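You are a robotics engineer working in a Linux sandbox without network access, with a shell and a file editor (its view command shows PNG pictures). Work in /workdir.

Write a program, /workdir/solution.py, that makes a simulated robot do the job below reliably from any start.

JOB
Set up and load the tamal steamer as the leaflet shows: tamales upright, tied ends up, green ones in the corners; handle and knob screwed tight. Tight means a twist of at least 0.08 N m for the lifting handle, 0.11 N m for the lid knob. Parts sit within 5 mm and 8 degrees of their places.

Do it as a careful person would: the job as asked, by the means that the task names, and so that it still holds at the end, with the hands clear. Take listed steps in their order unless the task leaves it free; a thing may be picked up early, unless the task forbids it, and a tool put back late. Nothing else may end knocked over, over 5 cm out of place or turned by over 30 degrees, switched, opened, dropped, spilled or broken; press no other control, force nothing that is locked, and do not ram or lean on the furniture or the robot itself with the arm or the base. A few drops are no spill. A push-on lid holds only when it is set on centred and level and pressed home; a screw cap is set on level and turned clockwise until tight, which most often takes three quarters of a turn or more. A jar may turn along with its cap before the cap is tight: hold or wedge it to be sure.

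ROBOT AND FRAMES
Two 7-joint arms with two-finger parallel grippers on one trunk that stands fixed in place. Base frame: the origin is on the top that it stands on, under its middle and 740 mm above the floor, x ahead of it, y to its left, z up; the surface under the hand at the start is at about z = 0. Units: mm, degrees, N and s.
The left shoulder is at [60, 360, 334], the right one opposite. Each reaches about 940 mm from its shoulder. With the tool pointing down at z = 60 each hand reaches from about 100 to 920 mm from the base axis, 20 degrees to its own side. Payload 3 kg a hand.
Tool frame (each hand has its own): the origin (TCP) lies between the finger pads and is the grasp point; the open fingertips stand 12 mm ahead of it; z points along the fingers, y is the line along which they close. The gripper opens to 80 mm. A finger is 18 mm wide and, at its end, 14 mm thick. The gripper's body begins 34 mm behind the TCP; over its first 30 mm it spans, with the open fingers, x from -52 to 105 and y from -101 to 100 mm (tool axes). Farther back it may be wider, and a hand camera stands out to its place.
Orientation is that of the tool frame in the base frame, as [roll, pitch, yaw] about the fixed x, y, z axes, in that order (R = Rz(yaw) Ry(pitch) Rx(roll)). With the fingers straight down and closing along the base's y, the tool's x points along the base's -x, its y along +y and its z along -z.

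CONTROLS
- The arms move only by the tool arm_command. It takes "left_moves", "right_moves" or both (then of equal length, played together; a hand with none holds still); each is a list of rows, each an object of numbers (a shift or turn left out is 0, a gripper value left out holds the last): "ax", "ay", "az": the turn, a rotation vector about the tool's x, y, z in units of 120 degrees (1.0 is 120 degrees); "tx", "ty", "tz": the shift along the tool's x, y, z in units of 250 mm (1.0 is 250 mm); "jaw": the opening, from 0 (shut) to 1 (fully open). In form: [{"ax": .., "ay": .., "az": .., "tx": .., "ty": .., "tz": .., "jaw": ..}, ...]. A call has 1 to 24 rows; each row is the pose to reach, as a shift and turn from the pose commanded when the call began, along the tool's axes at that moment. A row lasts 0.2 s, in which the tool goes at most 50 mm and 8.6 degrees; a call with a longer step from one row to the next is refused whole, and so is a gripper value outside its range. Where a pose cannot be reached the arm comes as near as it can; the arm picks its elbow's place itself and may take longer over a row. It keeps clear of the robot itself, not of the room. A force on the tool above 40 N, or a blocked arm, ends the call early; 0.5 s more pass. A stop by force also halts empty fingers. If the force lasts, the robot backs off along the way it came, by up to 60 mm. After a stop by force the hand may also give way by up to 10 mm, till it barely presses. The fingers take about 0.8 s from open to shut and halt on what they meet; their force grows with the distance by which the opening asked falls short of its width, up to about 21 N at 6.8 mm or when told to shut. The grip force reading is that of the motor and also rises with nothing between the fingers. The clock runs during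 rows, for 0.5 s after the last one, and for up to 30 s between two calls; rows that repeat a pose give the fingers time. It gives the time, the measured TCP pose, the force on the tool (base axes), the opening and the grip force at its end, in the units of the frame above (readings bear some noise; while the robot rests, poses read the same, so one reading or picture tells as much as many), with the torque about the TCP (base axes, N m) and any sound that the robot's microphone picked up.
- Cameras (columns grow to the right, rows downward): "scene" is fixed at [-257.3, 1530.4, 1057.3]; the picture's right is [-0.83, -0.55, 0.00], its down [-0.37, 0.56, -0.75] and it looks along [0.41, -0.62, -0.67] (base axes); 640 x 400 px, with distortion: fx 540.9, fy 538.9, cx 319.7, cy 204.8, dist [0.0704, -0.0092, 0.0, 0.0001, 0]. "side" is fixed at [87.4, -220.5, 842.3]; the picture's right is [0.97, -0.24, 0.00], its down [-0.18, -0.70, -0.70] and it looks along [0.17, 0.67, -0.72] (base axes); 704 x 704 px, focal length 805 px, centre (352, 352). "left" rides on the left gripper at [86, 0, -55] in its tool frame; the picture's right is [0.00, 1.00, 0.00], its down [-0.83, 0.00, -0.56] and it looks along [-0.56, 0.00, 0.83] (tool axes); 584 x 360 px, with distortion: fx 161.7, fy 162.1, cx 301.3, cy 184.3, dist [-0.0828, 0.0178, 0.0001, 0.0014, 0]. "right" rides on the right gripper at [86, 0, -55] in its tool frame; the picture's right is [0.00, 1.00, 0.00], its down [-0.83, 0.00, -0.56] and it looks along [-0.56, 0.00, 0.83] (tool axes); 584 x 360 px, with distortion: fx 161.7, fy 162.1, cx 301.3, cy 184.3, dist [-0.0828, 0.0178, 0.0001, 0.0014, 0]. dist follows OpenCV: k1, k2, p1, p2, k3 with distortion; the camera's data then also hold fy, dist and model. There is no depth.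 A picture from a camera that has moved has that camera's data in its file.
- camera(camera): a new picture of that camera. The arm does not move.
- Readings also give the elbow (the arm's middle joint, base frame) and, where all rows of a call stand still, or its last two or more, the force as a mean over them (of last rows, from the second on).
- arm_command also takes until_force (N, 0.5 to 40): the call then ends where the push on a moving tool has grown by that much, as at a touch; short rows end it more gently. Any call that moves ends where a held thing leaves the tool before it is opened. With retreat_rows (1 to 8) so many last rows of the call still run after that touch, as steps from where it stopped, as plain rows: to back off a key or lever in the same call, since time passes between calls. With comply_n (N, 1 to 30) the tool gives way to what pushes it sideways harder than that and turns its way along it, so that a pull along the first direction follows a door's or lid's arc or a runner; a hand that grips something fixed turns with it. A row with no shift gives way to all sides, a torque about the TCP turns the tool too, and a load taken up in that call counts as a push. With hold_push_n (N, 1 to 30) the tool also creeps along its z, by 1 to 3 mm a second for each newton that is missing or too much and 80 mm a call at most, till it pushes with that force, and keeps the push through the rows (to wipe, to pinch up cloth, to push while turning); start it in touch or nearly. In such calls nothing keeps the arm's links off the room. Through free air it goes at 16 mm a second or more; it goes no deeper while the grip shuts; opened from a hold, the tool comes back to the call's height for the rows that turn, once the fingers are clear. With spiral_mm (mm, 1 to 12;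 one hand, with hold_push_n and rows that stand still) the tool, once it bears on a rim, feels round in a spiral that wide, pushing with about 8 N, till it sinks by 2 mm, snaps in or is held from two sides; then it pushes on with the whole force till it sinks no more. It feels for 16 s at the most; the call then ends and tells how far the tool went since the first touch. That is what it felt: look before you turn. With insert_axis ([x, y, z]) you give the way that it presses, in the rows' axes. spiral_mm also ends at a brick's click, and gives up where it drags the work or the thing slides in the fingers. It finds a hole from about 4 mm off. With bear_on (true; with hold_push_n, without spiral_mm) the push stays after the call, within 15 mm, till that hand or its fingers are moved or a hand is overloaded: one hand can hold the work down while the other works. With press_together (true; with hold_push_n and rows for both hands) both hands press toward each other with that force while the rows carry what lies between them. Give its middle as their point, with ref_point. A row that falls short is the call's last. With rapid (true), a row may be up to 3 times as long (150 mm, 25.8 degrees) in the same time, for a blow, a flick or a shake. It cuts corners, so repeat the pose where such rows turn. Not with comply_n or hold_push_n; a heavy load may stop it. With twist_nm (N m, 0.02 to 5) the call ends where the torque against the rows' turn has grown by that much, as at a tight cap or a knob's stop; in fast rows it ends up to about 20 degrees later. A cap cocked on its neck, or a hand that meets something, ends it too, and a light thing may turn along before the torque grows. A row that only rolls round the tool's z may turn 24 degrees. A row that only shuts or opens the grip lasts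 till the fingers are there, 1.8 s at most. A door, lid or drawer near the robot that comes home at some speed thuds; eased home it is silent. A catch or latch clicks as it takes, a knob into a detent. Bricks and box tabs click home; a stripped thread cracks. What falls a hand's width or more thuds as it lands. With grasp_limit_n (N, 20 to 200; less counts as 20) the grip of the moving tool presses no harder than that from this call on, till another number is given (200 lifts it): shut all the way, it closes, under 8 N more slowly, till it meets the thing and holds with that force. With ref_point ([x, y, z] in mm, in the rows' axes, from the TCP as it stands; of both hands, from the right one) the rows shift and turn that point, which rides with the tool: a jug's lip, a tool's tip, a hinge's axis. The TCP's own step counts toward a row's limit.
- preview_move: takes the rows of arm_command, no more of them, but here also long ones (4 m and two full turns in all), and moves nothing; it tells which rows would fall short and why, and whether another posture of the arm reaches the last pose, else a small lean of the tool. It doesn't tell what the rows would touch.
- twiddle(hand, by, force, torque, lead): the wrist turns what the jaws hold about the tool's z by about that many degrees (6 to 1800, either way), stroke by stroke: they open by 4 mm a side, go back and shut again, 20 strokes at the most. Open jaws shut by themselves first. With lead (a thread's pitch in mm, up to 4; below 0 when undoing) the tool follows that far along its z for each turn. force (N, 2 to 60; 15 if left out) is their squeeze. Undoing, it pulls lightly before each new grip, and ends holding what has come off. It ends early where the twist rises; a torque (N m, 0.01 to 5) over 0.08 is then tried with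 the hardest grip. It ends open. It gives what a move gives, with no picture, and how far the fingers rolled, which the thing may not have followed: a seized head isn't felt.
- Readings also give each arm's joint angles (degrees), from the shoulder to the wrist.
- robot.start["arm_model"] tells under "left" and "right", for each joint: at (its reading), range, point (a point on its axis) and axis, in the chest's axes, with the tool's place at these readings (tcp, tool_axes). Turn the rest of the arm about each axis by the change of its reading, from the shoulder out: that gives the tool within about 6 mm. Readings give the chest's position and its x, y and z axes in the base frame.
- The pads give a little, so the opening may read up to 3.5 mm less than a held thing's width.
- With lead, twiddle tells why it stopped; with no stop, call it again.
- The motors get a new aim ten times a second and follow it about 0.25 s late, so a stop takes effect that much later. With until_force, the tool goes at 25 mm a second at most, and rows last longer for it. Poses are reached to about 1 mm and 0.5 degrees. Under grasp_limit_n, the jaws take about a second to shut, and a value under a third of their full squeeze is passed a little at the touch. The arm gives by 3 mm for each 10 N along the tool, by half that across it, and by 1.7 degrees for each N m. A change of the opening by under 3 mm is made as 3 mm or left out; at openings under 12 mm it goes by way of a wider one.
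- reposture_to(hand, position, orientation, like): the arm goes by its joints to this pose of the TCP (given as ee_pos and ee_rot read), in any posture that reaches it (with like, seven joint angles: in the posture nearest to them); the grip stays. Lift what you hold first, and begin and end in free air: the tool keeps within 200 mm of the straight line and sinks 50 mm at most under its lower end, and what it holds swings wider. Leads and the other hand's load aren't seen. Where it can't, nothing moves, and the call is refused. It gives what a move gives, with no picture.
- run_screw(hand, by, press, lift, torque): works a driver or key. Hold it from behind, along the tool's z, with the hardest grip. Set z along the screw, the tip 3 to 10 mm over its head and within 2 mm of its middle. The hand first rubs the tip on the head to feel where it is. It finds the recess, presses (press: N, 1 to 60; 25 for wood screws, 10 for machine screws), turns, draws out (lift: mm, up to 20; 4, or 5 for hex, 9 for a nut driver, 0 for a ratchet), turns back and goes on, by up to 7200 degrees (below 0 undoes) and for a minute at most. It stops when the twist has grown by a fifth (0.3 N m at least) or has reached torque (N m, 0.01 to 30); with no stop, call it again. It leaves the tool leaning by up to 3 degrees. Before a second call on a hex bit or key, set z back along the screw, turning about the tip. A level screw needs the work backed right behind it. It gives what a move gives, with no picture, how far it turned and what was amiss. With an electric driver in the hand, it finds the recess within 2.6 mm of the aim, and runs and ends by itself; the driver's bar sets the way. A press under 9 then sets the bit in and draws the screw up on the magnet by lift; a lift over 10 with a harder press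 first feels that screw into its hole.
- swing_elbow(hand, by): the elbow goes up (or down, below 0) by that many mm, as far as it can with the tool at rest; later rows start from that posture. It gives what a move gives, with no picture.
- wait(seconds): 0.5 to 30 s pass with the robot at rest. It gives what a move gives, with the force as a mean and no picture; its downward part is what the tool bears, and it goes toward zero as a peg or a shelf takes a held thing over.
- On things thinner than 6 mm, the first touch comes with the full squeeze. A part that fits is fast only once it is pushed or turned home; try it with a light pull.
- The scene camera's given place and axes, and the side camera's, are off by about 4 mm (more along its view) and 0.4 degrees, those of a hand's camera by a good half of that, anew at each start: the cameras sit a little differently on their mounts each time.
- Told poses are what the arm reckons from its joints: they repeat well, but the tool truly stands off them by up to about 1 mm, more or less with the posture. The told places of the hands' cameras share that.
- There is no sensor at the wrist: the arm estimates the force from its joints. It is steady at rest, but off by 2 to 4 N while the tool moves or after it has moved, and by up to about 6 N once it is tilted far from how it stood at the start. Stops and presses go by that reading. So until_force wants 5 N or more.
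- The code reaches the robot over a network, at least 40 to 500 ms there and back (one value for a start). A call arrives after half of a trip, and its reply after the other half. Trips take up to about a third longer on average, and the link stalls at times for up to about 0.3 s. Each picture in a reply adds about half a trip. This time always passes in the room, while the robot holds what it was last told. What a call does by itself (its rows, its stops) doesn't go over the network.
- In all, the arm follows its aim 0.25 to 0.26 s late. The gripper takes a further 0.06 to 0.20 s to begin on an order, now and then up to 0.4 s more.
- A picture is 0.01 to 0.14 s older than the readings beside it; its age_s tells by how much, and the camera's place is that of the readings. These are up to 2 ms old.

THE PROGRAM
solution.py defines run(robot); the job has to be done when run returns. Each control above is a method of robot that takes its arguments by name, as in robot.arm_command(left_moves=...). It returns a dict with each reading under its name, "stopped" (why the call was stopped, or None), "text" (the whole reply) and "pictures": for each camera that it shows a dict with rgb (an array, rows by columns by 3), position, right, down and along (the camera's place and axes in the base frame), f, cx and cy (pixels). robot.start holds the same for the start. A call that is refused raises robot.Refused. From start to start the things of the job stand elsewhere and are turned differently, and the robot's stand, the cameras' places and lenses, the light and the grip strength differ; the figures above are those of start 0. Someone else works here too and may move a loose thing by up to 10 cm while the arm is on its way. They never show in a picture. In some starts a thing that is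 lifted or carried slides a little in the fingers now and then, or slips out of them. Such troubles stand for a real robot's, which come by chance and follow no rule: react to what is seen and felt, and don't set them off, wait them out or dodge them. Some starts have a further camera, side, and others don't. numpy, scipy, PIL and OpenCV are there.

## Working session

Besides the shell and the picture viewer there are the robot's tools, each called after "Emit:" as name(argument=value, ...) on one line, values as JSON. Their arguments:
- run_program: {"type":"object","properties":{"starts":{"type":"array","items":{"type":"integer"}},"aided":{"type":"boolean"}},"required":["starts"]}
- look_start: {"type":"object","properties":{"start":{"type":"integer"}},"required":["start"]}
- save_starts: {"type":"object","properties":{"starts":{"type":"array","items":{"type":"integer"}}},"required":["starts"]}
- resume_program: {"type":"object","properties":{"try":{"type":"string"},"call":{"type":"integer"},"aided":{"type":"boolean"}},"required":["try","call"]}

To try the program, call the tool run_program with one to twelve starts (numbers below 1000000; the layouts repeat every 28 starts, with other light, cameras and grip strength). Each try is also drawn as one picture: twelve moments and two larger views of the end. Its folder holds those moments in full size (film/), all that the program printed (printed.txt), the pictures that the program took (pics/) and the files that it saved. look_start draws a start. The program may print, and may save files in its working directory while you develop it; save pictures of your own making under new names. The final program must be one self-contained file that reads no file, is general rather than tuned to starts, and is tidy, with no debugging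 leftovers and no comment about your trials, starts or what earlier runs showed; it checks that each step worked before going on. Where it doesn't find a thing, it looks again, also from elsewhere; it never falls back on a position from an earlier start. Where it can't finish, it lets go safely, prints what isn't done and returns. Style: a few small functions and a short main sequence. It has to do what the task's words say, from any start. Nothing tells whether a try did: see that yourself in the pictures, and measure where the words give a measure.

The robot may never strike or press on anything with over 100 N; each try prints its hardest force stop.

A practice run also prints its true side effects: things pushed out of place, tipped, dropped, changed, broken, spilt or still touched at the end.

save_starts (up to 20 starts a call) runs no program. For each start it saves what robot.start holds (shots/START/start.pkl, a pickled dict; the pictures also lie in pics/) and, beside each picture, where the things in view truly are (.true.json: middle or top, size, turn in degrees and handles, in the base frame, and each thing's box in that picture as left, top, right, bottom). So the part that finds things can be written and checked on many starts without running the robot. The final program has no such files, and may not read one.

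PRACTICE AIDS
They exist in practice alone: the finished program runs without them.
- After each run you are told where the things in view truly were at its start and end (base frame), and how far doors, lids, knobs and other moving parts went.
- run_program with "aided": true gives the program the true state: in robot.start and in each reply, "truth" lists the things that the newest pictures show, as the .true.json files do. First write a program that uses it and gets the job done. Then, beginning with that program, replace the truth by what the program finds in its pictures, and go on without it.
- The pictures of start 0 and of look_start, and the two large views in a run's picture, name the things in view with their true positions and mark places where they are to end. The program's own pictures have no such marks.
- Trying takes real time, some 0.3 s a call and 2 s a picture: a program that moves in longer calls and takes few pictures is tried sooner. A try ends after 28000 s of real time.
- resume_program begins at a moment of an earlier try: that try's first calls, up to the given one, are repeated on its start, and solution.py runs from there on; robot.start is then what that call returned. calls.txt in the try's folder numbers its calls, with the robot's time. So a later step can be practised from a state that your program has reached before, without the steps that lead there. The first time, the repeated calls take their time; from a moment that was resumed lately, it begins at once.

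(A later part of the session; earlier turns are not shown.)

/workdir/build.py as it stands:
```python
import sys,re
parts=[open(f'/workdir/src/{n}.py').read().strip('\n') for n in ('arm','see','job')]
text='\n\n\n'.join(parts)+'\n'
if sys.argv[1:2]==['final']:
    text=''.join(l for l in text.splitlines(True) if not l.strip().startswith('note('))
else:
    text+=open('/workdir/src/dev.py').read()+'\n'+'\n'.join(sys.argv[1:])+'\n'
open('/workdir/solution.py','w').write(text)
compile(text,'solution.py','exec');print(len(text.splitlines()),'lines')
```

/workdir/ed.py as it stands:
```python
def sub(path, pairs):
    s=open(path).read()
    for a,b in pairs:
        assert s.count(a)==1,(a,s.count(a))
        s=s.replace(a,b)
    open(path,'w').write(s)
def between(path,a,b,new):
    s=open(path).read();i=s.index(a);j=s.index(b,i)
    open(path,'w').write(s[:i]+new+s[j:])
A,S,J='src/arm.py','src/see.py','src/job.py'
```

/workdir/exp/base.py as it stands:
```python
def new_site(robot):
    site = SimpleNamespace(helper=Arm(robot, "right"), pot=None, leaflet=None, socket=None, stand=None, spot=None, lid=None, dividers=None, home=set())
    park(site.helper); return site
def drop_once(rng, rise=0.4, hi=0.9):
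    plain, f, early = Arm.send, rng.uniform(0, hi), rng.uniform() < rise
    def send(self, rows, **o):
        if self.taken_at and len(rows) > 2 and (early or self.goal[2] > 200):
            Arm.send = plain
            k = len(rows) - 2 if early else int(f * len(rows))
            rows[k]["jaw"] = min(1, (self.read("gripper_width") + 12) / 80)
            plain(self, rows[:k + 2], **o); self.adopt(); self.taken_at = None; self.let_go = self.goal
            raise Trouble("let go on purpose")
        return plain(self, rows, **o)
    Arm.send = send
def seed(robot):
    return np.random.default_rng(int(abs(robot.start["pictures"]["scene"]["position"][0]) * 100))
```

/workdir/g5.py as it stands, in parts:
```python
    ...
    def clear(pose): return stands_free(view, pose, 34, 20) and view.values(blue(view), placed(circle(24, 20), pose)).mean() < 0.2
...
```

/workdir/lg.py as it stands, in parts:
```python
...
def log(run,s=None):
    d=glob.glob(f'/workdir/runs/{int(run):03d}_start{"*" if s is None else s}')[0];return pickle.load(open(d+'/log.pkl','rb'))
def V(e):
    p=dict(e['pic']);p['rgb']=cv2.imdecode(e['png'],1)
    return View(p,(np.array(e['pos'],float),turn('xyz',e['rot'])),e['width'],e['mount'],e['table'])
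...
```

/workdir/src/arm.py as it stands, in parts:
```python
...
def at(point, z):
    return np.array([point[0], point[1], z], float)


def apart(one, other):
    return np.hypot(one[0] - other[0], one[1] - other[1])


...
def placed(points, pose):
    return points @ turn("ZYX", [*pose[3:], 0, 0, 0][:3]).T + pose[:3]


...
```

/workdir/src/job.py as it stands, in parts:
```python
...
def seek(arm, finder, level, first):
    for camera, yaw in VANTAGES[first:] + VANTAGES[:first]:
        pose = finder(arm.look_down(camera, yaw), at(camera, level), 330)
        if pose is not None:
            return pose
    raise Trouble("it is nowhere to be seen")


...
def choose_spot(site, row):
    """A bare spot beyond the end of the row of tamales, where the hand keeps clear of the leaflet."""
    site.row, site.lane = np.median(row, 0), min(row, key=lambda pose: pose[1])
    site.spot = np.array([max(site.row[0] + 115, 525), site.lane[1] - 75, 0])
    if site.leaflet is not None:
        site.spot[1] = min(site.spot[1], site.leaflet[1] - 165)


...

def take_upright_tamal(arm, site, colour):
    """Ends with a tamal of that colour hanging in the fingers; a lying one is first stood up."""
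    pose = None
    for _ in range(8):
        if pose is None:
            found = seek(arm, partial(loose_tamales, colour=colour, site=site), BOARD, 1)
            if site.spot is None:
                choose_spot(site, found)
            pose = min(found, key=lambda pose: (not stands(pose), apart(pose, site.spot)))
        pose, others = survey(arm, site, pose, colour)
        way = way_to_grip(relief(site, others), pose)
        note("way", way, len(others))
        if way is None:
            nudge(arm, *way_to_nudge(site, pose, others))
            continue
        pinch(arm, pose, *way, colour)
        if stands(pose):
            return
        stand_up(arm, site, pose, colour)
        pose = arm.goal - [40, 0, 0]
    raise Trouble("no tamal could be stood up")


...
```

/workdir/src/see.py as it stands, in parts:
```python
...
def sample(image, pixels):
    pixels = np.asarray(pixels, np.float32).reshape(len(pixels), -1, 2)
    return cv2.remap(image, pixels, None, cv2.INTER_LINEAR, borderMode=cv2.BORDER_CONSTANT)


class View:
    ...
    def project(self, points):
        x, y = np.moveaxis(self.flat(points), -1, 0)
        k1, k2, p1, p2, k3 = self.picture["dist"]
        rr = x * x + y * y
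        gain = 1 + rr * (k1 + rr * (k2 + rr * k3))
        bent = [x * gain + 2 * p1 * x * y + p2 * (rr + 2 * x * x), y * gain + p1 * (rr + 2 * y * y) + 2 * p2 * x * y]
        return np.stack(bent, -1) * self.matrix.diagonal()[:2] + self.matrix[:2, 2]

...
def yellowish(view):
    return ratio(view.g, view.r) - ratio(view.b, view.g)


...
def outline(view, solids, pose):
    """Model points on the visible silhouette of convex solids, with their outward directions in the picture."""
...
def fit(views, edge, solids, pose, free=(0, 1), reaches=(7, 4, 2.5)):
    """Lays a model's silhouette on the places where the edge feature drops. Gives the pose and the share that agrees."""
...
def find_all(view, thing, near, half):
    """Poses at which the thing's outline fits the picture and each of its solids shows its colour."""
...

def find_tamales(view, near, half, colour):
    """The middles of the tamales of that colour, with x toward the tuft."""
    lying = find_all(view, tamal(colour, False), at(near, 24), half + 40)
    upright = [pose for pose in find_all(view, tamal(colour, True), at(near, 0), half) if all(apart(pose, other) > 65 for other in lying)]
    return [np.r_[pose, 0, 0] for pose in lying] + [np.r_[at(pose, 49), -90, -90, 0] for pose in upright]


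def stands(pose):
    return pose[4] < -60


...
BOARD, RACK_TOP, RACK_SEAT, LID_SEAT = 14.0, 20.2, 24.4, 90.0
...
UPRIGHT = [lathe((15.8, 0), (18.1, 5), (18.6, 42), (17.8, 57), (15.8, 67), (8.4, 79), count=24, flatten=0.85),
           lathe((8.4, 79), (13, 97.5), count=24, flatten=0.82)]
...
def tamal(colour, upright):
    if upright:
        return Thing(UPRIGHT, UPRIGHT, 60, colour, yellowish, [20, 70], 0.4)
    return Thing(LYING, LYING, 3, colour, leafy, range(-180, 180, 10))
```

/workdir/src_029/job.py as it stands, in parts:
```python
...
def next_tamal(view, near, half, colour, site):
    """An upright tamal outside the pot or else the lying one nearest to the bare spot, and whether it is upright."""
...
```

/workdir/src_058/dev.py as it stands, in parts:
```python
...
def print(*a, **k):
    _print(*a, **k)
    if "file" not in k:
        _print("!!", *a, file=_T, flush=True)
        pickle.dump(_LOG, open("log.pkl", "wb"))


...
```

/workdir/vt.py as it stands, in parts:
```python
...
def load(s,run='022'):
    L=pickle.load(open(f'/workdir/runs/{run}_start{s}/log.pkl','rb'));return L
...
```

```bash
cd /workdir && awk '/^== a corn/{g=1} g' runs/059_start108/trace.txt | grep -E "# (survey|close|tuft|pinch)|^!!|^==|look [0-9]" | cut -c1-70 | tr '\n' '|' | sed 's/  */ /g' | cut -c1-3500; python3 lg.py 59_108 98 99 100 101
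```

```text
== a corn tamal {'colour': 'corn', 'cell': array([-4.80000000e+01, 5.| look 63| look 64| # close [221.94, 164.43, 24.0, -17.2, 0.0, 0.0]| look 65| # survey [222.48, 164.48, 28.5, -17.07, 0.69, 0.0]| # pinch 13.51 21.2 17.1| look 66| look 67| # close [522.87, 68.79, 49.0, -90.0, -90.0, 0.0]| look 68| # close [523.16, 68.42, 49.0, -90.0, -90.0, 0.0]| look 69| # survey [523.25, 68.33, 48.64, -90.0, -90.0, 0.0]| # pinch 13.51 22.0 16.4| look 70| # tuft 1.0|== a corn tamal {'colour': 'corn', 'cell': array([2.93915232e-15, 4.80| look 71| look 72| # close [238.09, 236.86, 24.0, -11.53, 0.0, 0.0]| look 73| # survey [238.32, 236.96, 28.51, -11.3, 2.33, 0.0]| # pinch 13.51 21.5 17.4| look 74| look 75| # close [523.63, 69.4, 49.0, -90.0, -90.0, 0.0]| look 76| # close [524.16, 69.11, 49.0, -90.0, -90.0, 0.0]| look 77| # survey [524.39, 68.87, 48.95, -90.0, -90.0, 0.0]| # pinch 13.51 22.0 17.1|!! Trouble with a corn tamal: it slipped out of the fingers.| look 78| # tuft 0.0| look 79| look 80| # close [252.09, 303.46, 24.0, -14.71, 0.0, 0.0]| look 81| # survey [252.62, 303.26, 27.96, -14.7, 2.24, 0.0]| # pinch 13.51 21.2 16.9| look 82| look 83| # close [523.92, 69.03, 49.0, -90.0, -90.0, 0.0]| look 84| # close [524.14, 68.79, 49.0, -90.0, -90.0, 0.0]| look 85| # survey [524.45, 68.87, 48.75, -90.0, -90.0, 0.0]| # pinch 13.51 22.0 17.4| look 86| # tuft 1.0|== a corn tamal {'colour': 'corn', 'cell': array([ 2.93915232e-15, -4.| look 87| look 88| # close [268.04, 375.87, 24.0, -9.91, 0.0, 0.0]| look 89| # survey [268.49, 375.76, 28.8, -9.9, 1.43, 0.0]| look 90| # close [259.25, 366.59, 24.0, -50.58, 0.0, 0.0]| look 91| # close [259.14, 367.17, 24.0, -51.14, 0.0, 0.0]| look 92| # survey [259.63, 366.46, 29.71, -51.09, -0.11, 0.0]| # pinch 13.51 21.0 17.0| look 93| look 94| #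 close [523.21, 67.82, 49.0, -90.0, -90.0, 0.0]| look 95| # close [523.53, 68.04, 49.0, -90.0, -90.0, 0.0]| look 96| # survey [523.76, 67.93, 48.83, -90.0, -90.0, 0.0]| # pinch 13.51 22.0 17.7|!! Trouble with a corn tamal: it slipped out of the fingers.| look 97| # tuft 0.0| look 98| look 99| # close [522.81, 68.38, 49.0, -90.0, -90.0, 0.0]| look 100| # close [522.72, 67.6, 49.0, -90.0, -90.0, 0.0]| look 101| # survey [523.39, 67.45, 49.06, -90.0, -90.0, 0.0]| # pinch 13.51 22.0 17.6| look 102| # tuft 1.0|== a corn tamal {'colour': 'corn', 'cell': array([48., 0.]), 'axis': | look 103| look 104| look 105| look 106| # close [396.1, 431.22, 49.0, -90.0, -90.0, 0.0]| look 107| # close [395.37, 431.85, 49.0, -90.0, -90.0, 0.0]| look 108| # survey [398.34, 430.81, 46.84, -90.0, -90.0, 0.0]| # pinch 13.51 13.5 0.1| # pinch 11.01 13.5 0.1| look 109| # tuft 0.0| look 110| look 111| look 112| look 113| # close [395.46, 429.19, 49.0, -90.0, -90.0, 0.0]| look 114| # close [395.43, 430.42, 49.0, -90.0, -90.0, 0.0]| look 115| # survey [396.37, 430.83, 48.76, -90.0, -90.0, 0.0]| # pinch 13.51 14.0 0.1| # pinch 11.51 12.0 0.0| # pinch 9.51 9.8 0.0|!! Trouble with a corn tamal: the grip missed.| look 116| # tuft 0.0| look 117| look 118| # close [399.3, 428.85, 49.0, -90.0, -90.0, 0.0]| look 119| # close [396.17, 429.48, 49.0, -90.0, -90.0, 0.0]| look 120| # survey [398.87, 431.32, 45.3, -90.0, -90.0, 0.0]| # pinch 13.51 13.5 0.1| # pinch 11.01 10.5 0.0| # pinch 8.01 7.0 0.0|!! Trouble with a corn tamal: the grip missed.| look 121| # tuft 0.0| look 122| look 123| look 124| look 125| # close [395.56, 429.67, 49.0, -90.0, -90.0, 0.0]| look 126| # close [396.73, 430.61, 49.0, -90.0, -90.0, 0.0]| look 127|
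```

View /workdir/v/a.png

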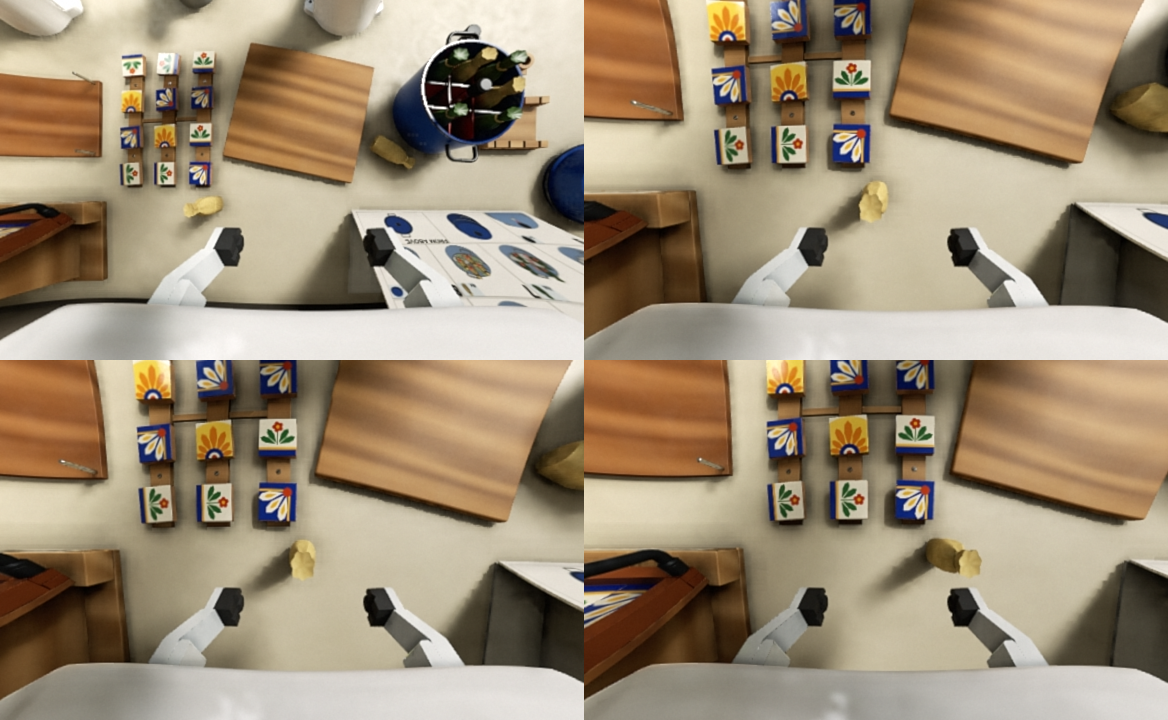

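```bash
cd /workdir && cat > g8.py <<'EOF'
from lg import *
R=pickle.load(open('up.pkl','rb'));cache={}
def L(d):
    if d not in cache: cache.clear();cache[d]=pickle.load(open(f'runs/{d}/log.pkl','rb'))
    return cache[d]
pots={}
rows=[]
for r in R:
    if r[9]<=65: continue
    v=V(L(r[0])[r[1]]);p=np.array(r[4],float)
    inpot=p[1]>470
    if inpot: continue
    real=(p[0]>500 and p[1]<140) or r[7]>0.065
    a=[fit([v],lambda v:s*yellowish(v),UPRIGHT,p,(0,1,3))[1] for s in (1,0.7,0.55,0.45)]
    rows.append((r[3],real,r[2],a,r))
for col in('corn','green'):
  for real in(True,False):
    for tag in('close_in','look_down'):
        a=np.array([x[3] for x in rows if x[:3]==(col,real,tag)])
        if len(a): print(col,real,tag,len(a),np.percentile(a,[0,5,50,100],axis=0).T.round(2).tolist())
EOF
python3 g8.py
```

```text
corn True close_in 146 [[0.69, 0.74, 0.84, 0.97], [0.68, 0.74, 0.84, 0.97], [0.56, 0.71, 0.81, 0.96], [0.39, 0.52, 0.71, 0.88]]
corn True look_down 14 [[0.85, 0.87, 0.93, 0.99], [0.85, 0.87, 0.93, 0.99], [0.81, 0.84, 0.91, 0.95], [0.64, 0.73, 0.84, 0.92]]
corn False close_in 24 [[0.47, 0.48, 0.53, 0.74], [0.35, 0.36, 0.44, 0.67], [0.28, 0.31, 0.37, 0.62], [0.23, 0.24, 0.31, 0.56]]
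corn False look_down 9 [[0.39, 0.42, 0.58, 0.89], [0.38, 0.4, 0.54, 0.94], [0.32, 0.35, 0.44, 0.86], [0.27, 0.27, 0.37, 0.74]]
green True close_in 150 [[0.59, 0.83, 0.91, 0.99], [0.58, 0.83, 0.91, 0.99], [0.55, 0.83, 0.92, 0.99], [0.55, 0.83, 0.91, 0.99]]
green True look_down 6 [[0.55, 0.59, 0.75, 1.0], [0.5, 0.55, 0.75, 1.0], [0.48, 0.52, 0.76, 1.0], [0.37, 0.43, 0.68, 1.0]]
```

```bash
cd /workdir && cat > /tmp/p.py <<'EOF'
from ed import *
sub(S,[('''def find_tamales(view''','''def stands_out(view, pose):
    """An upright tamal has a crisp outline, which a patch of warm shade lacks."""
    points, normals = outline(view, UPRIGHT, pose)
    inner, outer = (sample(yellowish(view), view.project(placed(points, pose)) + way * normals) for way in (-2, 2))
    return np.median(inner - outer) > 0.065


def find_tamales(view'''),
('''    upright = [pose for pose in find_all(view, tamal(colour, True), at(near, 0), half) if all(apart(pose, other) > 65 for other in lying)]
''','''    upright = [pose for pose in find_all(view, tamal(colour, True), at(near, 0), half)
               if all(apart(pose, other) > 65 for other in lying) and stands_out(view, pose)]
''')])
sub(J,[('''            found = seek(arm, partial(loose_tamales, colour=colour, site=site), BOARD, 1)
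            if site.spot is None:
                choose_spot(site, found)
            pose = min(found, key=lambda pose: (not stands(pose), apart(pose, site.spot)))
''','''            pose = next_tamal(arm, site, colour)
'''),
('''def take_upright_tamal(''','''def next_tamal(arm, site, colour):
    """The loose tamal nearest to the spot; one that was gone for in vain waits till later, unless it is in the way."""
    found = seek(arm, partial(loose_tamales, colour=colour, site=site), BOARD, 1)
    if site.spot is None:
        choose_spot(site, found)
    pose = min(found, key=lambda pose: (sum(apart(pose, other) < 40 for other in site.tried) // 2 * (apart(pose, site.spot) > 80),
                                        apart(pose, site.spot)))
    site.tried.append(pose)
    return pose


def take_upright_tamal('''),
("dividers=None, home=set())","dividers=None, tried=[], home=set())")])
sub('exp/base.py',[("dividers=None, home=set())","dividers=None, tried=[], home=set())")])
EOF
PYTHONPATH=. python3 /tmp/p.py; python3 build.py
```

```text
1523 lines
```

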